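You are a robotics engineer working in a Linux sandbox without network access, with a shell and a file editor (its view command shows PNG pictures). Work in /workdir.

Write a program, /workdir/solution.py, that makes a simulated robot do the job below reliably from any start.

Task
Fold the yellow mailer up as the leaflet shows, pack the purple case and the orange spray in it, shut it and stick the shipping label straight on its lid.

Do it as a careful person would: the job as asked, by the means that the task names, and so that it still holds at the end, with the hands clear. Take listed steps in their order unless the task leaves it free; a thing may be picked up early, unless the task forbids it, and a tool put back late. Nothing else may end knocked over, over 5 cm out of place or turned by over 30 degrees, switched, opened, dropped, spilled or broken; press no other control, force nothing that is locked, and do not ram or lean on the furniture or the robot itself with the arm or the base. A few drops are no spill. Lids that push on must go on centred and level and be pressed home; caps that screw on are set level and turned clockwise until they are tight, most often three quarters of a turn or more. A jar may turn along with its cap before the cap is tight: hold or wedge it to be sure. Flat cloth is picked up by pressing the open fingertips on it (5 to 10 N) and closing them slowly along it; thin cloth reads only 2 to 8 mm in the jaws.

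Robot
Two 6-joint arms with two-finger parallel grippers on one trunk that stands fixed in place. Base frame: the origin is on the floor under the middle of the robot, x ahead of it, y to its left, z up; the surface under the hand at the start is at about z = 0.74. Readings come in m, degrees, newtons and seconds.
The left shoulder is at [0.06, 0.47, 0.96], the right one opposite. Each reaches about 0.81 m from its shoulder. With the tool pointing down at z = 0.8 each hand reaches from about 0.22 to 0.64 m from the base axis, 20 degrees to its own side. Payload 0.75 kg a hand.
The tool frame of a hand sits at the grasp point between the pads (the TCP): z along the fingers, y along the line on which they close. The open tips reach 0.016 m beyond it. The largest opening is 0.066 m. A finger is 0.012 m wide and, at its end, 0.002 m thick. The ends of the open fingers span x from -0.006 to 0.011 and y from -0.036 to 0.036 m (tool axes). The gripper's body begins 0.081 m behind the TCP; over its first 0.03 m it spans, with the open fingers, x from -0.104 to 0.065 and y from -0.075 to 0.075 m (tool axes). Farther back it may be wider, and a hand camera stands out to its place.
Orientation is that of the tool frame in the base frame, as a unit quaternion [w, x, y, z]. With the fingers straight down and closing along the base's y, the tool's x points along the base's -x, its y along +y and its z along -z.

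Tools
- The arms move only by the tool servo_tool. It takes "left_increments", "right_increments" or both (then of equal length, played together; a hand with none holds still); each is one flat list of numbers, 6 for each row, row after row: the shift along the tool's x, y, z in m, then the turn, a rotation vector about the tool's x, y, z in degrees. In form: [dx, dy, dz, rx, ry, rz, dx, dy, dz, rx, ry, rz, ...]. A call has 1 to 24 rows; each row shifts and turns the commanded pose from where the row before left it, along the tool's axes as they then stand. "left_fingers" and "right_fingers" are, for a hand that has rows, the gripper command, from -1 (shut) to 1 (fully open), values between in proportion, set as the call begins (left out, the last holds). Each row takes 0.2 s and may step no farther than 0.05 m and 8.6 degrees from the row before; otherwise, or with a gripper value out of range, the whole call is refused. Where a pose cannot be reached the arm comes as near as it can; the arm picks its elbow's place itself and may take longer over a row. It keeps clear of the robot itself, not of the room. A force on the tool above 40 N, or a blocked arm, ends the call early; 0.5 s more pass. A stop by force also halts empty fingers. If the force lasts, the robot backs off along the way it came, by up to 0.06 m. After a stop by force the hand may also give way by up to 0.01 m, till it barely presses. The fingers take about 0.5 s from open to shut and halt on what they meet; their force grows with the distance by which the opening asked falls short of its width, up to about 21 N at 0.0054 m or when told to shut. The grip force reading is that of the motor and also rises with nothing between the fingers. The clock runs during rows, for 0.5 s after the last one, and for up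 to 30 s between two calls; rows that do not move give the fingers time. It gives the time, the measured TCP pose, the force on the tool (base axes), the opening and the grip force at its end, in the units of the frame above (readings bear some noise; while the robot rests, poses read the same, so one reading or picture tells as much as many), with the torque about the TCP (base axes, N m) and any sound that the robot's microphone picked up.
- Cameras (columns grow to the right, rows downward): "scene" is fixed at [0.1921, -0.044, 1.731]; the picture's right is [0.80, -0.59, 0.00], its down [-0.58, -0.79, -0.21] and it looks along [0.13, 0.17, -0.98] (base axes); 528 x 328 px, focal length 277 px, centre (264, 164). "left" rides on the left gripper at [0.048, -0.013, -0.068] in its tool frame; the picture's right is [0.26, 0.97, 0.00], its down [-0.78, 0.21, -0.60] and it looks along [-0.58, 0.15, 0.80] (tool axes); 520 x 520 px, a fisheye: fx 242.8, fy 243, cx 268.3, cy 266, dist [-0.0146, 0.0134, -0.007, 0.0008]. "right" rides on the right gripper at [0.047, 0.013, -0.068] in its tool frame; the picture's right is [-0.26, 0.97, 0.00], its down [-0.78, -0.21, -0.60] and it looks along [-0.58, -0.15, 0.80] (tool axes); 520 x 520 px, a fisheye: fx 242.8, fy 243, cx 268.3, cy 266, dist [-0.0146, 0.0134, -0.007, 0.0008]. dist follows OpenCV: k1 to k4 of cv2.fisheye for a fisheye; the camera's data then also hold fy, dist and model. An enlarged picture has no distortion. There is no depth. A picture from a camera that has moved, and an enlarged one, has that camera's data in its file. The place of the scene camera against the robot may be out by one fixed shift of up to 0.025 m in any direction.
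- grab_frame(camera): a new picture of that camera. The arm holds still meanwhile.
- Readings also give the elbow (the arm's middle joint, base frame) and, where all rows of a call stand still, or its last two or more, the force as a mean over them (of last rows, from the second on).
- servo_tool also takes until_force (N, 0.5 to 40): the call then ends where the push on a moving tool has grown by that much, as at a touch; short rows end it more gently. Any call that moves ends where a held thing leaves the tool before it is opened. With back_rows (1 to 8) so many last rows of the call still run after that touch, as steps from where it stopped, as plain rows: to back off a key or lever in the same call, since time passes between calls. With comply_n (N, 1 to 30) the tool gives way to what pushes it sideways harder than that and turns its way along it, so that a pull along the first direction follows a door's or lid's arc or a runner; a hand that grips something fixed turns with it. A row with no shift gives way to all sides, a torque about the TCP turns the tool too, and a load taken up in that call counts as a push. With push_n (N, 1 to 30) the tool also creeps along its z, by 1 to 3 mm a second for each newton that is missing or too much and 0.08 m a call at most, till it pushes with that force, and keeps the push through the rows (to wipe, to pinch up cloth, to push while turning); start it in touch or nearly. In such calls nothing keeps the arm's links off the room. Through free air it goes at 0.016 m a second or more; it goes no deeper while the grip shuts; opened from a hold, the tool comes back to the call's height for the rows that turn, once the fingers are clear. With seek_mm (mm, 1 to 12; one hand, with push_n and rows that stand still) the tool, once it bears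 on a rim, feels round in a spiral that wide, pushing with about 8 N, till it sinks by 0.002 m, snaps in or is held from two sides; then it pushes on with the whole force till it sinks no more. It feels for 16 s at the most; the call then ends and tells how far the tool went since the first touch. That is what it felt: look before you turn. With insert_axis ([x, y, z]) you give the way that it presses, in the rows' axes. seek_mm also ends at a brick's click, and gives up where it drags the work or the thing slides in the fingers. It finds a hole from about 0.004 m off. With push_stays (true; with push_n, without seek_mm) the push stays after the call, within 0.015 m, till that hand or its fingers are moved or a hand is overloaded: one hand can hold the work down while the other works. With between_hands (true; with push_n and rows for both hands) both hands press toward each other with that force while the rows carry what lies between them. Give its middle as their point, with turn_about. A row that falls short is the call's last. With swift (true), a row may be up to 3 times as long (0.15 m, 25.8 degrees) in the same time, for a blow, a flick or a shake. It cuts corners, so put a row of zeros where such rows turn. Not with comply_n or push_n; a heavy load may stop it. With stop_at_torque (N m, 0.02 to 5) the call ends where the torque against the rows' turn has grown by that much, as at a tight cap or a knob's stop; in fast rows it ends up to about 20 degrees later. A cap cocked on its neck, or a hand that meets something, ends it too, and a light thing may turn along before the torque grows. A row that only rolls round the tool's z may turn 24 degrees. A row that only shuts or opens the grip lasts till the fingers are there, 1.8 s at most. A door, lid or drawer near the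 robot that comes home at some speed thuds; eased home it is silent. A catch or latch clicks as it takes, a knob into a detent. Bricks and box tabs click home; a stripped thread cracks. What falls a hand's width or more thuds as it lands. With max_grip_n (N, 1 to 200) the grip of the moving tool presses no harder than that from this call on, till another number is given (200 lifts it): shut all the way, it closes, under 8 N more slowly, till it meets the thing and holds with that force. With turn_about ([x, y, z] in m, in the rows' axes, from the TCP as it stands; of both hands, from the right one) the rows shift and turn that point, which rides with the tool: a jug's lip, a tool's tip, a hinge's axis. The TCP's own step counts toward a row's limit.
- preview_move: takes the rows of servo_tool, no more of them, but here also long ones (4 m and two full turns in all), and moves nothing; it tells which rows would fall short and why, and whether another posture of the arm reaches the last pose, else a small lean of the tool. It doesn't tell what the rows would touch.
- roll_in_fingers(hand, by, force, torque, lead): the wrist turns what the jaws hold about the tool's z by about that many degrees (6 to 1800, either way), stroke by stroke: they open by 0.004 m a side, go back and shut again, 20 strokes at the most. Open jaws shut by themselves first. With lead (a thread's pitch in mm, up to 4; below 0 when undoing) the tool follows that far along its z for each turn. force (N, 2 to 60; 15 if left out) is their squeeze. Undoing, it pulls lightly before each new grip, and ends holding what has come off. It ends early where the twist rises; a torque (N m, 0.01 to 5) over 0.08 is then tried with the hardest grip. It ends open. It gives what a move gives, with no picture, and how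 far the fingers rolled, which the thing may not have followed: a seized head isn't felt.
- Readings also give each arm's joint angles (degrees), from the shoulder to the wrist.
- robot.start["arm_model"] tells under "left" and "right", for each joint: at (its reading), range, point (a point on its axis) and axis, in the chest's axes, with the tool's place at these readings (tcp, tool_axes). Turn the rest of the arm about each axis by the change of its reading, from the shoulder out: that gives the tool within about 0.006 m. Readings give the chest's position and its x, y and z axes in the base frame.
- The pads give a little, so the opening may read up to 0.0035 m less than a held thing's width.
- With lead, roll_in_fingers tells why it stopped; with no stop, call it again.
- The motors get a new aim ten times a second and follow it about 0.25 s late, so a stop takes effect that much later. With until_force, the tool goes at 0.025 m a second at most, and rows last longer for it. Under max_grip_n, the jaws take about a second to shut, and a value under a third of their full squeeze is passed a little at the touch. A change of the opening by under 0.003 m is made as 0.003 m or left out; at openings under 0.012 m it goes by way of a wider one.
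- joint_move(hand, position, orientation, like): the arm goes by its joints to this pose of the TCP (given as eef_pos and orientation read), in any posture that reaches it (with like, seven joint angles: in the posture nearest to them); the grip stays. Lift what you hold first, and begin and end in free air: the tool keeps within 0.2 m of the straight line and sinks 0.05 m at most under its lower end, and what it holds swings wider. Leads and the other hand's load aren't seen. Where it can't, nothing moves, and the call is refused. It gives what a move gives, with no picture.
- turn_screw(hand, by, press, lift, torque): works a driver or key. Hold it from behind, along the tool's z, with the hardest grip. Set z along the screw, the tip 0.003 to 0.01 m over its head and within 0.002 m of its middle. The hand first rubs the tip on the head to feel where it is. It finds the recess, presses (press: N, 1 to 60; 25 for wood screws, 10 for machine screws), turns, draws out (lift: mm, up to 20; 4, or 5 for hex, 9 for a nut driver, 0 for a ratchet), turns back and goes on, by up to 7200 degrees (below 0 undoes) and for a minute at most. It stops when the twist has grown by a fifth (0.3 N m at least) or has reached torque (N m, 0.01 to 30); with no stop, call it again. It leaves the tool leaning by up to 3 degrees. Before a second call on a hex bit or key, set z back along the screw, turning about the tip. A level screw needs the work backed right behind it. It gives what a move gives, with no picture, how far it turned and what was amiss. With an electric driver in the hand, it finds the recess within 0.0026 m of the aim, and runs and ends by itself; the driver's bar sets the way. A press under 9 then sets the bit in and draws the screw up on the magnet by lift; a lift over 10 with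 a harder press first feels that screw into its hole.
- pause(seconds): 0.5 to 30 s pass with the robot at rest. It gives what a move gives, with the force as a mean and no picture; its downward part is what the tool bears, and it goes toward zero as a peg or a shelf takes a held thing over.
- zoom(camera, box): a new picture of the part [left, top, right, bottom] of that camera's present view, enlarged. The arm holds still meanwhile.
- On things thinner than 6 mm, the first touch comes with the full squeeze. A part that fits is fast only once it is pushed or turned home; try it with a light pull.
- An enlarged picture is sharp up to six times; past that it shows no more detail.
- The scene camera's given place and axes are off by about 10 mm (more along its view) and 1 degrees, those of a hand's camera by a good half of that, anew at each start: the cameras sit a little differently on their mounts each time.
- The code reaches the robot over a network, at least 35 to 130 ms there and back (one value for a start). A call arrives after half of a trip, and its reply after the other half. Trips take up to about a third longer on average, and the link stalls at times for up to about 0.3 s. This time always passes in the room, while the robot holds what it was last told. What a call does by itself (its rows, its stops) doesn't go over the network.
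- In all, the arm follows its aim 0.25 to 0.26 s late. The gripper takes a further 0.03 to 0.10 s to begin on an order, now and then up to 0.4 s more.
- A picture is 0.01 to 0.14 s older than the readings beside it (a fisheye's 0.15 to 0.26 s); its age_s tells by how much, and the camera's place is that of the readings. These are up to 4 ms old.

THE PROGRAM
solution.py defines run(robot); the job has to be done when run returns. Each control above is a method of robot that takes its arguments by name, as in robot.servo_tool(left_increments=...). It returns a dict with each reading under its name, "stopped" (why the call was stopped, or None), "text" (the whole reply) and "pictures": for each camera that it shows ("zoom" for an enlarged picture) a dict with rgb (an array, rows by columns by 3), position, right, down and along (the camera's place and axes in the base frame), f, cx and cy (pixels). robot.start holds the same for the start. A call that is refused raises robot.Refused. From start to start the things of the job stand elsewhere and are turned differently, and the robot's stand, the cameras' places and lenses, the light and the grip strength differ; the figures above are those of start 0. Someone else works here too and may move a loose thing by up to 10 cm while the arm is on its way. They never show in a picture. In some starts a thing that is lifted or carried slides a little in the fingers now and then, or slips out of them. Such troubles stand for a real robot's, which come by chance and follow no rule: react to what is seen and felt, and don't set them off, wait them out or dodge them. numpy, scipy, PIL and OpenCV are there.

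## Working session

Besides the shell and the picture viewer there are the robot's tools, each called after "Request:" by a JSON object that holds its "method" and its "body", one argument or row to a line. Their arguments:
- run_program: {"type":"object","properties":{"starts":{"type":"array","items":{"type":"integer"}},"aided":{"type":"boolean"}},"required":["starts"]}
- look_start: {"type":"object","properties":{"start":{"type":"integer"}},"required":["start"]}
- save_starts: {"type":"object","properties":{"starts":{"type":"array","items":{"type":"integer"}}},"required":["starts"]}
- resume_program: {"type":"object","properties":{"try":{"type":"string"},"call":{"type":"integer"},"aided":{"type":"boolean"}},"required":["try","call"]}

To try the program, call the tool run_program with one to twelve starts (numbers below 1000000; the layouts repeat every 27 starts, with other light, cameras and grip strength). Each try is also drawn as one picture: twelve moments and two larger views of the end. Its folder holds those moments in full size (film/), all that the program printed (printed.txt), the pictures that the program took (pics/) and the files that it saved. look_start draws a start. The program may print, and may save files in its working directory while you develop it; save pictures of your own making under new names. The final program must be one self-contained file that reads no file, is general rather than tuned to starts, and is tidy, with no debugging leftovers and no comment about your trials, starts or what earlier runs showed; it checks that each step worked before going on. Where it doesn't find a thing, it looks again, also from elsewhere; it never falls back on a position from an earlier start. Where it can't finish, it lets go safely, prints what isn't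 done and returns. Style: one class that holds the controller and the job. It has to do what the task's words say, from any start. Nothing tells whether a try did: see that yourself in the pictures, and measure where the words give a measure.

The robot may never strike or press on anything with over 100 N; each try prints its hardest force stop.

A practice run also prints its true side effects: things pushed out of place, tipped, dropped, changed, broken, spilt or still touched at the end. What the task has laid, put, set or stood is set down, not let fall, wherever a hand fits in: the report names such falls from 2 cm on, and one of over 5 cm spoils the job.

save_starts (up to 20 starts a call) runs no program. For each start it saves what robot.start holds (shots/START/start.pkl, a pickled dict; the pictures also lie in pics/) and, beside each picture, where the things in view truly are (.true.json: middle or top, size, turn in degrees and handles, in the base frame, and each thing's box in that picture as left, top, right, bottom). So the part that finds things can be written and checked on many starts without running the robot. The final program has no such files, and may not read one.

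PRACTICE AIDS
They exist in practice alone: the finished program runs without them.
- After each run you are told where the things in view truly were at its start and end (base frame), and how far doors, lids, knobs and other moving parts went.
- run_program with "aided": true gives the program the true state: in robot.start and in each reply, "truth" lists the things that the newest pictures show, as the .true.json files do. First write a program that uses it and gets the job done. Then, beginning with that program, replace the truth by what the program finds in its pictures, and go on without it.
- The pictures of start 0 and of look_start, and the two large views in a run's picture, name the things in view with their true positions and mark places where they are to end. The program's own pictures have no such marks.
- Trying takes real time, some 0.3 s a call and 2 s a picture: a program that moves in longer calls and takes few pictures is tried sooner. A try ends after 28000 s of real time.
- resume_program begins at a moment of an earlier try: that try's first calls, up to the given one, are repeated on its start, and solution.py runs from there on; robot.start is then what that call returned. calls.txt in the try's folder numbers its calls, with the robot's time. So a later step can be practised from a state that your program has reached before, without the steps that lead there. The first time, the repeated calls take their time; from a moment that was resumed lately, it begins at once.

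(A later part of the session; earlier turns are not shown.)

Request:
{"method": "run_program", "body": {
  "starts": [109,137,166,195,225,255],
  "aided": true
}}

```text
start 109: the program ran to its end; ended at 965 s after 499 calls; force stops 0; side effects: none; picture: runs/083_start109/film.png
truly, at the start (base frame, m): yellow mailer middle [0.3, 0.076, 0.749], turned -90.0 degrees; purple case middle [0.345, 0.369, 0.759], turned 180.0 degrees; yellow mailer inside top [0.304, 0.076, 0.751], turned -90.0 degrees; orange spray middle [0.531, 0.421, 0.765], turned 62.0 degrees; shipping label middle [0.41, -0.236, 0.823], turned -90.0 degrees; yellow mailer right outer wall middle [0.3, -0.044, 0.749], turned to 0.0 degrees (shut 90.0, open 0.0); yellow mailer right wall top middle [0.3, -0.079, 0.749], turned to -0.0 degrees (shut 90.0, open 0.0); yellow mailer right front ear middle [0.211, -0.035, 0.749], turned to -0.0 degrees (shut 90.0, open 0.0); yellow mailer right inner wall middle [0.3, -0.113, 0.749], turned to -0.0 degrees (shut 90.0, open 0.0); yellow mailer right back ear middle [0.389, -0.035, 0.749], turned to 0.0 degrees (shut 90.0, open 0.0); yellow mailer front wall middle [0.21, 0.076, 0.749], turned to 0.0 degrees (shut 90.0, open 0.0); yellow mailer left inner wall middle [0.3, 0.265, 0.749], turned to -0.0 degrees (shut 90.0, open 0.0); yellow mailer back wall middle [0.391, 0.076, 0.749], turned to -0.0 degrees (shut 90.0, open 0.0); packing board middle [0.392, 0.076, 0.744], turned -90.0 degrees; yellow mailer left wall top middle [0.3, 0.231, 0.749], turned to -0.0 degrees (shut 90.0, open 0.0); yellow mailer left back ear middle [0.389, 0.187, 0.749], turned to 0.0 degrees (shut 90.0, open 0.0)
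truly, at the end (base frame, m): yellow mailer inside top [0.398, 0.091, 0.751], turned -89.0 degrees; shipping label middle [0.396, 0.07, 0.812], turned -89.0 degrees; yellow mailer right wall top middle [0.396, 0.006, 0.813], turned to 80.7 degrees (shut 90.0, open 0.0); yellow mailer left wall top middle [0.393, 0.176, 0.813], turned to 88.4 degrees (shut 90.0, open 0.0); yellow mailer right outer wall middle [0.396, 0.003, 0.781], turned to 89.6 degrees (shut 90.0, open 0.0); yellow mailer right lid wing middle [0.397, 0.015, 0.787], turned to 92.9 degrees (shut 90.0, open 0.0); yellow mailer right inner wall middle [0.396, 0.01, 0.783], turned to 98.5 degrees (shut 90.0, open 0.0); yellow mailer left outer wall middle [0.393, 0.18, 0.781], turned to 89.6 degrees (shut 90.0, open 0.0); yellow mailer left lid wing middle [0.394, 0.168, 0.787], turned to 90.8 degrees (shut 90.0, open 0.0); yellow mailer left inner wall middle [0.393, 0.173, 0.782], turned to 90.9 degrees (shut 90.0, open 0.0); yellow mailer lid middle [0.395, 0.091, 0.81], turned to 91.5 degrees (shut 90.0, open 0.0); yellow mailer front wall middle [0.335, 0.09, 0.781], turned to 89.5 degrees (shut 90.0, open 0.0); yellow mailer tuck flap middle [0.338, 0.09, 0.78], turned to 88.1 degrees (shut 90.0, open 0.0); packing board middle [0.394, 0.076, 0.744], turned -90.0 degrees; yellow mailer back wall middle [0.453, 0.092, 0.781], turned to 90.8 degrees (shut 90.0, open 0.0); label feeder middle [0.455, -0.236, 0.785], turned -90.0 degrees
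truly, parts that move: yellow mailer right outer wall turns from 90 (shut) to 0 (open) degrees: 0 at the start, -0.1 to 90.4 on the way, 89.6 at the end; yellow mailer right wall top turns from 90 (shut) to 0 (open) degrees: -0 at the start, -0 to 99.7 on the way, 80.7 at the end; yellow mailer right front ear turns from 90 (shut) to 0 (open) degrees: -0 at the start, -69.4 to 142 on the way, 89.5 at the end; yellow mailer right inner wall turns from 90 (shut) to 0 (open) degrees: -0 at the start, -0 to 109.4 on the way, 98.5 at the end; yellow mailer right back ear turns from 90 (shut) to 0 (open) degrees: 0 at the start, -23.4 to 143.5 on the way, 89.5 at the end; yellow mailer front wall turns from 90 (shut) to 0 (open) degrees: 0 at the start, 0 to 159.9 on the way, 89.5 at the end; yellow mailer left inner wall turns from 90 (shut) to 0 (open) degrees: -0 at the start, -0 to 110.4 on the way, 90.9 at the end; yellow mailer back wall turns from 90 (shut) to 0 (open) degrees: -0 at the start, -0 to 146.2 on the way, 90.8 at the end
The mailer is folded, packed, shut and labelled.

start 137: the program ran to its end; ended at 974 s after 506 calls; force stops 0; side effects: none; picture: runs/083_start137/film.png
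truly, at the start (base frame, m): yellow mailer middle [0.3, 0.076, 0.749], turned -90.0 degrees; purple case middle [0.307, 0.372, 0.759], turned -17.0 degrees; yellow mailer inside top [0.304, 0.076, 0.751], turned -90.0 degrees; orange spray middle [0.541, 0.451, 0.765], turned -10.0 degrees; shipping label middle [0.41, -0.236, 0.823], turned -90.0 degrees; yellow mailer right outer wall middle [0.3, -0.044, 0.749], turned to 0.0 degrees (shut 90.0, open 0.0); yellow mailer right wall top middle [0.3, -0.079, 0.749], turned to -0.0 degrees (shut 90.0, open 0.0); yellow mailer right front ear middle [0.211, -0.035, 0.749], turned to -0.0 degrees (shut 90.0, open 0.0); yellow mailer right inner wall middle [0.3, -0.113, 0.749], turned to -0.0 degrees (shut 90.0, open 0.0); yellow mailer right back ear middle [0.389, -0.035, 0.749], turned to 0.0 degrees (shut 90.0, open 0.0); yellow mailer front wall middle [0.21, 0.076, 0.749], turned to 0.0 degrees (shut 90.0, open 0.0); yellow mailer back wall middle [0.391, 0.076, 0.749], turned to -0.0 degrees (shut 90.0, open 0.0); packing board middle [0.392, 0.076, 0.744], turned -90.0 degrees; yellow mailer left inner wall middle [0.3, 0.265, 0.749], turned to -0.0 degrees (shut 90.0, open 0.0); yellow mailer left wall top middle [0.3, 0.231, 0.749], turned to -0.0 degrees (shut 90.0, open 0.0); yellow mailer left outer wall middle [0.3, 0.196, 0.749], turned to 0.0 degrees (shut 90.0, open 0.0)
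truly, at the end (base frame, m): yellow mailer inside top [0.386, 0.091, 0.751], turned -89.0 degrees; shipping label middle [0.383, 0.07, 0.812], turned -90.0 degrees; yellow mailer right wall top middle [0.383, 0.005, 0.813], turned to 81.6 degrees (shut 90.0, open 0.0); yellow mailer left wall top middle [0.381, 0.176, 0.813], turned to 88.0 degrees (shut 90.0, open 0.0); yellow mailer right outer wall middle [0.383, 0.002, 0.781], turned to 89.6 degrees (shut 90.0, open 0.0); yellow mailer right lid wing middle [0.384, 0.016, 0.787], turned to 95.6 degrees (shut 90.0, open 0.0); yellow mailer right inner wall middle [0.383, 0.009, 0.782], turned to 97.7 degrees (shut 90.0, open 0.0); yellow mailer left outer wall middle [0.381, 0.179, 0.781], turned to 89.6 degrees (shut 90.0, open 0.0); yellow mailer left lid wing middle [0.382, 0.166, 0.787], turned to 93.2 degrees (shut 90.0, open 0.0); yellow mailer left inner wall middle [0.381, 0.172, 0.782], turned to 91.4 degrees (shut 90.0, open 0.0); yellow mailer lid middle [0.383, 0.091, 0.81], turned to 91.5 degrees (shut 90.0, open 0.0); yellow mailer front wall middle [0.323, 0.09, 0.781], turned to 89.4 degrees (shut 90.0, open 0.0); yellow mailer tuck flap middle [0.326, 0.09, 0.78], turned to 88.1 degrees (shut 90.0, open 0.0); packing board middle [0.393, 0.076, 0.744], turned -90.0 degrees; yellow mailer back wall middle [0.441, 0.091, 0.781], turned to 90.8 degrees (shut 90.0, open 0.0); label feeder middle [0.455, -0.236, 0.785], turned -90.0 degrees
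truly, parts that move: yellow mailer right outer wall turns from 90 (shut) to 0 (open) degrees: 0 at the start, -0.1 to 90.5 on the way, 89.6 at the end; yellow mailer right wall top turns from 90 (shut) to 0 (open) degrees: -0 at the start, -0 to 99.6 on the way, 81.6 at the end; yellow mailer right front ear turns from 90 (shut) to 0 (open) degrees: -0 at the start, -60 to 141.6 on the way, 89.5 at the end; yellow mailer right inner wall turns from 90 (shut) to 0 (open) degrees: -0 at the start, -0 to 106.2 on the way, 97.7 at the end; yellow mailer right back ear turns from 90 (shut) to 0 (open) degrees: 0 at the start, -26.4 to 145.9 on the way, 89.5 at the end; yellow mailer front wall turns from 90 (shut) to 0 (open) degrees: 0 at the start, 0 to 156.9 on the way, 89.4 at the end; yellow mailer back wall turns from 90 (shut) to 0 (open) degrees: -0 at the start, -0 to 147.2 on the way, 90.8 at the end; yellow mailer left inner wall turns from 90 (shut) to 0 (open) degrees: -0 at the start, -0 to 109.9 on the way, 91.4 at the end
The mailer is folded, packed, shut and labelled.

start 166: the program ran to its end; ended at 967 s after 516 calls; force stops 0; side effects: none; picture: runs/083_start166/film.png
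truly, at the start (base frame, m): yellow mailer middle [0.3, 0.076, 0.749], turned -90.0 degrees; purple case middle [0.411, 0.387, 0.759], turned 146.0 degrees; yellow mailer inside top [0.304, 0.076, 0.751], turned -90.0 degrees; orange spray middle [0.527, 0.39, 0.765], turned -176.0 degrees; shipping label middle [0.41, -0.236, 0.823], turned -90.0 degrees; yellow mailer right outer wall middle [0.3, -0.044, 0.749], turned to 0.0 degrees (shut 90.0, open 0.0); yellow mailer right wall top middle [0.3, -0.079, 0.749], turned to -0.0 degrees (shut 90.0, open 0.0); yellow mailer right front ear middle [0.211, -0.035, 0.749], turned to -0.0 degrees (shut 90.0, open 0.0); yellow mailer right inner wall middle [0.3, -0.113, 0.749], turned to -0.0 degrees (shut 90.0, open 0.0); yellow mailer right back ear middle [0.389, -0.035, 0.749], turned to 0.0 degrees (shut 90.0, open 0.0); yellow mailer front wall middle [0.21, 0.076, 0.749], turned to 0.0 degrees (shut 90.0, open 0.0); yellow mailer back wall middle [0.391, 0.076, 0.749], turned to -0.0 degrees (shut 90.0, open 0.0); packing board middle [0.392, 0.076, 0.744], turned -90.0 degrees; yellow mailer right lid wing middle [0.48, -0.024, 0.749], turned to 0.0 degrees (shut 90.0, open 0.0); yellow mailer lid middle [0.479, 0.076, 0.749], turned to 0.0 degrees (shut 90.0, open 0.0); yellow mailer left outer wall middle [0.3, 0.196, 0.749], turned to 0.0 degrees (shut 90.0, open 0.0)
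truly, at the end (base frame, m): yellow mailer inside top [0.396, 0.091, 0.751], turned -88.0 degrees; shipping label middle [0.393, 0.071, 0.812], turned -89.0 degrees; yellow mailer right wall top middle [0.394, 0.006, 0.813], turned to 83.9 degrees (shut 90.0, open 0.0); yellow mailer left wall top middle [0.389, 0.176, 0.813], turned to 88.0 degrees (shut 90.0, open 0.0); yellow mailer right outer wall middle [0.394, 0.003, 0.781], turned to 89.6 degrees (shut 90.0, open 0.0); yellow mailer right lid wing middle [0.395, 0.016, 0.787], turned to 94.8 degrees (shut 90.0, open 0.0); yellow mailer right inner wall middle [0.394, 0.01, 0.782], turned to 95.4 degrees (shut 90.0, open 0.0); yellow mailer left outer wall middle [0.389, 0.18, 0.781], turned to 89.6 degrees (shut 90.0, open 0.0); yellow mailer left lid wing middle [0.39, 0.167, 0.787], turned to 93.0 degrees (shut 90.0, open 0.0); yellow mailer left inner wall middle [0.389, 0.172, 0.782], turned to 91.3 degrees (shut 90.0, open 0.0); yellow mailer left front ear middle [0.356, 0.175, 0.78], turned to 89.5 degrees (shut 90.0, open 0.0); yellow mailer lid middle [0.392, 0.091, 0.81], turned to 91.5 degrees (shut 90.0, open 0.0); yellow mailer front wall middle [0.332, 0.089, 0.781], turned to 89.5 degrees (shut 90.0, open 0.0); yellow mailer tuck flap middle [0.336, 0.089, 0.78], turned to 88.1 degrees (shut 90.0, open 0.0); packing board middle [0.393, 0.076, 0.744], turned -90.0 degrees; yellow mailer back wall middle [0.45, 0.093, 0.781], turned to 90.8 degrees (shut 90.0, open 0.0)
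truly, parts that move: yellow mailer right outer wall turns from 90 (shut) to 0 (open) degrees: 0 at the start, -0.1 to 90.5 on the way, 89.6 at the end; yellow mailer right wall top turns from 90 (shut) to 0 (open) degrees: -0 at the start, -0 to 99.6 on the way, 83.9 at the end; yellow mailer right front ear turns from 90 (shut) to 0 (open) degrees: -0 at the start, -69.4 to 144.4 on the way, 89.5 at the end; yellow mailer right inner wall turns from 90 (shut) to 0 (open) degrees: -0 at the start, -0 to 109.7 on the way, 95.4 at the end; yellow mailer right back ear turns from 90 (shut) to 0 (open) degrees: 0 at the start, -24.7 to 144.8 on the way, 89.5 at the end; yellow mailer front wall turns from 90 (shut) to 0 (open) degrees: 0 at the start, 0 to 159.9 on the way, 89.5 at the end; yellow mailer back wall turns from 90 (shut) to 0 (open) degrees: -0 at the start, -0 to 146.6 on the way, 90.8 at the end; yellow mailer right lid wing turns from 90 (shut) to 0 (open) degrees: 0 at the start, -3.9 to 160.6 on the way, 94.8 at the end
The mailer is folded, packed, shut and labelled.

start 195: the program ran to its end; ended at 982 s after 509 calls; force stops 0; side effects: none; picture: runs/083_start195/film.png
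truly, at the start (base frame, m): yellow mailer middle [0.3, 0.126, 0.749], turned -90.0 degrees; purple case middle [0.486, 0.502, 0.759], turned 137.0 degrees; yellow mailer inside top [0.304, 0.126, 0.751], turned -90.0 degrees; orange spray middle [0.539, 0.398, 0.765], turned -96.0 degrees; shipping label middle [0.41, -0.186, 0.823], turned -90.0 degrees; yellow mailer right back ear middle [0.389, 0.015, 0.749], turned to 0.0 degrees (shut 90.0, open 0.0); yellow mailer right outer wall middle [0.3, 0.006, 0.749], turned to 0.0 degrees (shut 90.0, open 0.0); yellow mailer right wall top middle [0.3, -0.029, 0.749], turned to -0.0 degrees (shut 90.0, open 0.0); yellow mailer right inner wall middle [0.3, -0.063, 0.749], turned to -0.0 degrees (shut 90.0, open 0.0); yellow mailer back wall middle [0.391, 0.126, 0.749], turned to -0.0 degrees (shut 90.0, open 0.0); yellow mailer right lid wing middle [0.48, 0.026, 0.749], turned to 0.0 degrees (shut 90.0, open 0.0); packing board middle [0.392, 0.126, 0.744], turned -90.0 degrees; yellow mailer right front ear middle [0.211, 0.015, 0.749], turned to -0.0 degrees (shut 90.0, open 0.0); yellow mailer lid middle [0.479, 0.126, 0.749], turned to 0.0 degrees (shut 90.0, open 0.0); label feeder middle [0.453, -0.186, 0.785], turned -90.0 degrees; yellow mailer left inner wall middle [0.3, 0.315, 0.749], turned to -0.0 degrees (shut 90.0, open 0.0)
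truly, at the end (base frame, m): yellow mailer inside top [0.399, 0.083, 0.751], turned -87.0 degrees; shipping label middle [0.398, 0.06, 0.812], turned -85.0 degrees; yellow mailer right wall top middle [0.4, -0.002, 0.813], turned to 82.1 degrees (shut 90.0, open 0.0); yellow mailer left wall top middle [0.39, 0.168, 0.813], turned to 87.6 degrees (shut 90.0, open 0.0); yellow mailer right outer wall middle [0.4, -0.005, 0.781], turned to 89.6 degrees (shut 90.0, open 0.0); yellow mailer right lid wing middle [0.4, 0.009, 0.787], turned to 95.5 degrees (shut 90.0, open 0.0); yellow mailer right inner wall middle [0.399, 0.002, 0.782], turned to 97.1 degrees (shut 90.0, open 0.0); yellow mailer left outer wall middle [0.39, 0.172, 0.781], turned to 89.6 degrees (shut 90.0, open 0.0); yellow mailer left lid wing middle [0.391, 0.158, 0.787], turned to 95.8 degrees (shut 90.0, open 0.0); yellow mailer left inner wall middle [0.39, 0.164, 0.782], turned to 91.8 degrees (shut 90.0, open 0.0); yellow mailer left front ear middle [0.357, 0.166, 0.78], turned to 89.5 degrees (shut 90.0, open 0.0); yellow mailer lid middle [0.395, 0.083, 0.81], turned to 91.5 degrees (shut 90.0, open 0.0); yellow mailer front wall middle [0.336, 0.08, 0.781], turned to 89.4 degrees (shut 90.0, open 0.0); label feeder middle [0.454, -0.186, 0.785], turned -90.0 degrees; yellow mailer tuck flap middle [0.339, 0.08, 0.78], turned to 88.1 degrees (shut 90.0, open 0.0); packing board middle [0.393, 0.126, 0.744], turned -90.0 degrees
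truly, parts that move: yellow mailer right back ear turns from 90 (shut) to 0 (open) degrees: 0 at the start, -21.9 to 146.7 on the way, 89.5 at the end; yellow mailer right outer wall turns from 90 (shut) to 0 (open) degrees: 0 at the start, -0.1 to 90.4 on the way, 89.6 at the end; yellow mailer right wall top turns from 90 (shut) to 0 (open) degrees: -0 at the start, -0 to 99.7 on the way, 82.1 at the end; yellow mailer right inner wall turns from 90 (shut) to 0 (open) degrees: -0 at the start, -0 to 110.6 on the way, 97.1 at the end; yellow mailer back wall turns from 90 (shut) to 0 (open) degrees: -0 at the start, -0 to 145.6 on the way, 90.8 at the end; yellow mailer right lid wing turns from 90 (shut) to 0 (open) degrees: 0 at the start, -1.7 to 161.1 on the way, 95.5 at the end; yellow mailer right front ear turns from 90 (shut) to 0 (open) degrees: -0 at the start, -65.2 to 141.1 on the way, 89.5 at the end; yellow mailer lid turns from 90 (shut) to 0 (open) degrees: 0 at the start, -53.4 to 91.5 on the way, 91.5 at the end
The mailer is folded, packed, shut and labelled.

start 225: the program ran to its end; ended at 961 s after 504 calls; force stops 0; side effects: none; picture: runs/083_start225/film.png
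truly, at the start (base frame, m): yellow mailer middle [0.3, 0.076, 0.749], turned -90.0 degrees; purple case middle [0.351, 0.37, 0.759], turned 83.0 degrees; yellow mailer inside top [0.304, 0.076, 0.751], turned -90.0 degrees; orange spray middle [0.539, 0.348, 0.765], turned -96.0 degrees; shipping label middle [0.41, -0.236, 0.823], turned -90.0 degrees; yellow mailer right back ear middle [0.389, -0.035, 0.749], turned to 0.0 degrees (shut 90.0, open 0.0); yellow mailer right outer wall middle [0.3, -0.044, 0.749], turned to 0.0 degrees (shut 90.0, open 0.0); yellow mailer right wall top middle [0.3, -0.079, 0.749], turned to -0.0 degrees (shut 90.0, open 0.0); yellow mailer right inner wall middle [0.3, -0.113, 0.749], turned to -0.0 degrees (shut 90.0, open 0.0); yellow mailer right lid wing middle [0.48, -0.024, 0.749], turned to 0.0 degrees (shut 90.0, open 0.0); yellow mailer back wall middle [0.391, 0.076, 0.749], turned to -0.0 degrees (shut 90.0, open 0.0); packing board middle [0.392, 0.076, 0.744], turned -90.0 degrees; yellow mailer right front ear middle [0.211, -0.035, 0.749], turned to -0.0 degrees (shut 90.0, open 0.0); label feeder middle [0.453, -0.236, 0.785], turned -90.0 degrees; yellow mailer lid middle [0.479, 0.076, 0.749], turned to 0.0 degrees (shut 90.0, open 0.0); yellow mailer front wall middle [0.21, 0.076, 0.749], turned to 0.0 degrees (shut 90.0, open 0.0)
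truly, at the end (base frame, m): yellow mailer inside top [0.406, 0.086, 0.751], turned -88.0 degrees; shipping label middle [0.403, 0.067, 0.812], turned -88.0 degrees; yellow mailer right wall top middle [0.405, 0.001, 0.813], turned to 82.4 degrees (shut 90.0, open 0.0); yellow mailer left wall top middle [0.399, 0.171, 0.813], turned to 81.9 degrees (shut 90.0, open 0.0); yellow mailer right outer wall middle [0.405, -0.002, 0.781], turned to 89.6 degrees (shut 90.0, open 0.0); yellow mailer right lid wing middle [0.406, 0.01, 0.787], turned to 91.5 degrees (shut 90.0, open 0.0); yellow mailer right inner wall middle [0.405, 0.005, 0.782], turned to 96.9 degrees (shut 90.0, open 0.0); yellow mailer left outer wall middle [0.399, 0.175, 0.781], turned to 89.6 degrees (shut 90.0, open 0.0); yellow mailer left inner wall middle [0.399, 0.168, 0.782], turned to 97.4 degrees (shut 90.0, open 0.0); yellow mailer left lid wing middle [0.4, 0.161, 0.787], turned to 94.4 degrees (shut 90.0, open 0.0); yellow mailer lid middle [0.403, 0.086, 0.81], turned to 91.5 degrees (shut 90.0, open 0.0); yellow mailer front wall middle [0.343, 0.084, 0.781], turned to 89.6 degrees (shut 90.0, open 0.0); yellow mailer tuck flap middle [0.346, 0.084, 0.78], turned to 88.1 degrees (shut 90.0, open 0.0); packing board middle [0.394, 0.075, 0.744], turned -90.0 degrees; label feeder middle [0.455, -0.237, 0.785], turned -90.0 degrees; yellow mailer back wall middle [0.46, 0.088, 0.781], turned to 90.8 degrees (shut 90.0, open 0.0)
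truly, parts that move: yellow mailer right back ear turns from 90 (shut) to 0 (open) degrees: 0 at the start, -24.1 to 147.9 on the way, 89.5 at the end; yellow mailer right outer wall turns from 90 (shut) to 0 (open) degrees: 0 at the start, -0.1 to 90.4 on the way, 89.6 at the end; yellow mailer right wall top turns from 90 (shut) to 0 (open) degrees: -0 at the start, -0 to 99.6 on the way, 82.4 at the end; yellow mailer right inner wall turns from 90 (shut) to 0 (open) degrees: -0 at the start, -0.1 to 109.8 on the way, 96.9 at the end; yellow mailer right lid wing turns from 90 (shut) to 0 (open) degrees: 0 at the start, -1.5 to 160.2 on the way, 91.5 at the end; yellow mailer back wall turns from 90 (shut) to 0 (open) degrees: -0 at the start, -0 to 146.4 on the way, 90.8 at the end; yellow mailer right front ear turns from 90 (shut) to 0 (open) degrees: -0 at the start, -68.4 to 140.9 on the way, 89.5 at the end; yellow mailer lid turns from 90 (shut) to 0 (open) degrees: 0 at the start, -54.2 to 91.5 on the way, 91.5 at the end
The mailer is folded, packed, shut and labelled.

start 255: the program ran to its end; ended at 974 s after 507 calls; force stops 0; side effects: none; picture: runs/083_start255/film.png
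truly, at the start (base frame, m): yellow mailer middle [0.3, 0.076, 0.749], turned -90.0 degrees; purple case middle [0.326, 0.393, 0.759], turned 115.0 degrees; yellow mailer inside top [0.304, 0.076, 0.751], turned -90.0 degrees; orange spray middle [0.539, 0.348, 0.765], turned -96.0 degrees; shipping label middle [0.41, -0.236, 0.823], turned -90.0 degrees; yellow mailer right back ear middle [0.389, -0.035, 0.749], turned to 0.0 degrees (shut 90.0, open 0.0); yellow mailer right outer wall middle [0.3, -0.044, 0.749], turned to 0.0 degrees (shut 90.0, open 0.0); yellow mailer back wall middle [0.391, 0.076, 0.749], turned to -0.0 degrees (shut 90.0, open 0.0); packing board middle [0.392, 0.076, 0.744], turned -90.0 degrees; yellow mailer right wall top middle [0.3, -0.079, 0.749], turned to -0.0 degrees (shut 90.0, open 0.0); yellow mailer right lid wing middle [0.48, -0.024, 0.749], turned to 0.0 degrees (shut 90.0, open 0.0); yellow mailer right inner wall middle [0.3, -0.113, 0.749], turned to -0.0 degrees (shut 90.0, open 0.0); yellow mailer lid middle [0.479, 0.076, 0.749], turned to 0.0 degrees (shut 90.0, open 0.0); yellow mailer right front ear middle [0.211, -0.035, 0.749], turned to -0.0 degrees (shut 90.0, open 0.0); yellow mailer front wall middle [0.21, 0.076, 0.749], turned to 0.0 degrees (shut 90.0, open 0.0); yellow mailer left back ear middle [0.389, 0.187, 0.749], turned to 0.0 degrees (shut 90.0, open 0.0)
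truly, at the end (base frame, m): yellow mailer inside top [0.396, 0.091, 0.751], turned -89.0 degrees; shipping label middle [0.394, 0.071, 0.812], turned -88.0 degrees; yellow mailer right wall top middle [0.394, 0.006, 0.813], turned to 81.0 degrees (shut 90.0, open 0.0); yellow mailer left wall top middle [0.391, 0.176, 0.813], turned to 88.3 degrees (shut 90.0, open 0.0); yellow mailer right outer wall middle [0.394, 0.003, 0.781], turned to 89.6 degrees (shut 90.0, open 0.0); yellow mailer right lid wing middle [0.394, 0.015, 0.787], turned to 93.3 degrees (shut 90.0, open 0.0); yellow mailer right inner wall middle [0.393, 0.01, 0.783], turned to 98.3 degrees (shut 90.0, open 0.0); yellow mailer left outer wall middle [0.391, 0.18, 0.781], turned to 89.6 degrees (shut 90.0, open 0.0); yellow mailer left lid wing middle [0.392, 0.166, 0.787], turned to 95.9 degrees (shut 90.0, open 0.0); yellow mailer left inner wall middle [0.391, 0.172, 0.782], turned to 91.1 degrees (shut 90.0, open 0.0); yellow mailer lid middle [0.393, 0.091, 0.81], turned to 91.5 degrees (shut 90.0, open 0.0); yellow mailer front wall middle [0.333, 0.09, 0.781], turned to 89.4 degrees (shut 90.0, open 0.0); yellow mailer tuck flap middle [0.336, 0.09, 0.78], turned to 88.1 degrees (shut 90.0, open 0.0); packing board middle [0.393, 0.076, 0.744], turned -90.0 degrees; yellow mailer back wall middle [0.451, 0.092, 0.781], turned to 90.8 degrees (shut 90.0, open 0.0); label feeder middle [0.454, -0.236, 0.785], turned -90.0 degrees
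truly, parts that move: yellow mailer right back ear turns from 90 (shut) to 0 (open) degrees: 0 at the start, -23.3 to 145.5 on the way, 89.5 at the end; yellow mailer right outer wall turns from 90 (shut) to 0 (open) degrees: 0 at the start, -0.1 to 90.4 on the way, 89.6 at the end; yellow mailer back wall turns from 90 (shut) to 0 (open) degrees: -0 at the start, -0 to 146.1 on the way, 90.8 at the end; yellow mailer right wall top turns from 90 (shut) to 0 (open) degrees: -0 at the start, -0 to 99.6 on the way, 81 at the end; yellow mailer right lid wing turns from 90 (shut) to 0 (open) degrees: 0 at the start, -1.5 to 159.9 on the way, 93.3 at the end; yellow mailer right inner wall turns from 90 (shut) to 0 (open) degrees: -0 at the start, -0 to 110 on the way, 98.3 at the end; yellow mailer lid turns from 90 (shut) to 0 (open) degrees: 0 at the start, -54.3 to 91.5 on the way, 91.5 at the end; yellow mailer right front ear turns from 90 (shut) to 0 (open) degrees: -0 at the start, -66.5 to 140 on the way, 89.5 at the end
The mailer is folded, packed, shut and labelled.
```

```bash
cd /workdir; ls runs | tail -5; wc -l src/*; cat mk.sh; cat sm.sh; cat dv.sh
```

```text
083_start137
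083_start166
083_start195
083_start225
083_start255
  180 src/1_head.py
  229 src/2_arm.py
  248 src/3_see.py
  508 src/4_fold.py
  476 src/5_pack.py
 1641 total
#!/bin/sh
# mk.sh [LAST] [RESUME_RUN STEP]  -> dev build in solution.py
cd /workdir; cat src/[0-9]_*.py dev.py > solution.py
[ -n "$1" ] && [ "$1" != - ] && echo "LAST='$1'" >> solution.py
if [ -n "$2" ]; then R=$(basename $(ls -d runs/$2*)); echo "RESUME=('$R','$3')" >> solution.py; echo $R; grep "== $3 " runs/$R/dev.txt; head -3 runs/$R/calls.txt | cut -c1-150; fi
python3 -c "import ast;ast.parse(open('solution.py').read())"
#!/bin/sh
# sm.sh RUN...: summary of runs
for r in "$@"; do for d in /workdir/runs/$r*; do echo "## $(basename $d)"; grep -E "^END|STOP|TROUBLE|REFUSED|FAIL|INHAND|NOTE" $d/dev.txt | sed -E 's/^END //; s/ +/ /g; s/\[ /[/g; s/ \]/]/g; s/\.[0-9]?( |\])/\1/g; s/; the commanded.*//; s/\(the readings.*//' | tr '\n' ';' | cut -c1-2400; echo; done; done
#!/bin/sh
# dv.sh RUN FROMSTEP [TOSTEP]: compact dev.txt
f=$(ls -d /workdir/runs/$1* | head -1)/dev.txt
awk -v a="$2" -v b="${3:-$2}" '/^==/{if(on&&last)exit; if($2==a)on=1; if($2==b)last=1} on' $f | sed -E 's/^([0-9]+ (LOOK )?)[a-z_]+ /\1/; s/ +/ /g; s/\[ /[/g; s/ \]/]/g; s/-0\. /0 /g; s/\. / /g; s/\.\]/]/g'
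```

```bash
cd /workdir; grep -n "STOP\|TROUBLE\|NOTE\|REFUSED" runs/083*/dev.txt | cut -c1-260
```

```text
runs/083_start109/dev.txt:198:249 STOP stopped in row 1 (left hand): the held thing left the tool; the commanded pose is now the measured one
runs/083_start109/dev.txt:210:261 NOTE rocks 2
runs/083_start109/dev.txt:254:308 NOTE rocks 2
runs/083_start137/dev.txt:198:250 STOP stopped in row 1 (left hand): the held thing left the tool; the commanded pose is now the measured one
runs/083_start137/dev.txt:212:264 NOTE rocks 4
runs/083_start137/dev.txt:256:311 NOTE rocks 2
runs/083_start137/dev.txt:386:453 STOP stopped in row 4 (right hand): the held thing left the tool; the commanded pose is now the measured one
runs/083_start166/dev.txt:198:250 STOP stopped in row 1 (left hand): the held thing left the tool; the commanded pose is now the measured one
runs/083_start166/dev.txt:214:266 NOTE rocks 6
runs/083_start166/dev.txt:247:304 STOP stopped in row 1 (right hand): the held thing left the tool; the commanded pose is now the measured one
runs/083_start166/dev.txt:253:312 STOP stopped in row 1 (right hand): the held thing left the tool; the commanded pose is now the measured one
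runs/083_start166/dev.txt:260:319 NOTE rocks 2
runs/083_start166/dev.txt:393:463 STOP stopped in row 4 (right hand): the held thing left the tool; the commanded pose is now the measured one
runs/083_start195/dev.txt:213:263 NOTE rocks 6
runs/083_start195/dev.txt:259:312 NOTE rocks 4
runs/083_start195/dev.txt:345:404 STOP stopped in row 1 (left hand): the held thing left the tool; the commanded pose is now the measured one
runs/083_start195/dev.txt:390:456 STOP stopped in row 6 (right hand): the held thing left the tool; the commanded pose is now the measured one
runs/083_start225/dev.txt:198:249 STOP stopped in row 1 (left hand): the held thing left the tool; the commanded pose is now the measured one
runs/083_start225/dev.txt:212:263 NOTE rocks 4
runs/083_start225/dev.txt:256:310 NOTE rocks 2
runs/083_start225/dev.txt:386:451 STOP stopped in row 3 (right hand): the held thing left the tool; the commanded pose is now the measured one
runs/083_start255/dev.txt:211:260 NOTE rocks 4
runs/083_start255/dev.txt:244:298 STOP stopped in row 1 (right hand): the held thing left the tool; the commanded pose is now the measured one
runs/083_start255/dev.txt:256:310 NOTE rocks 2
```

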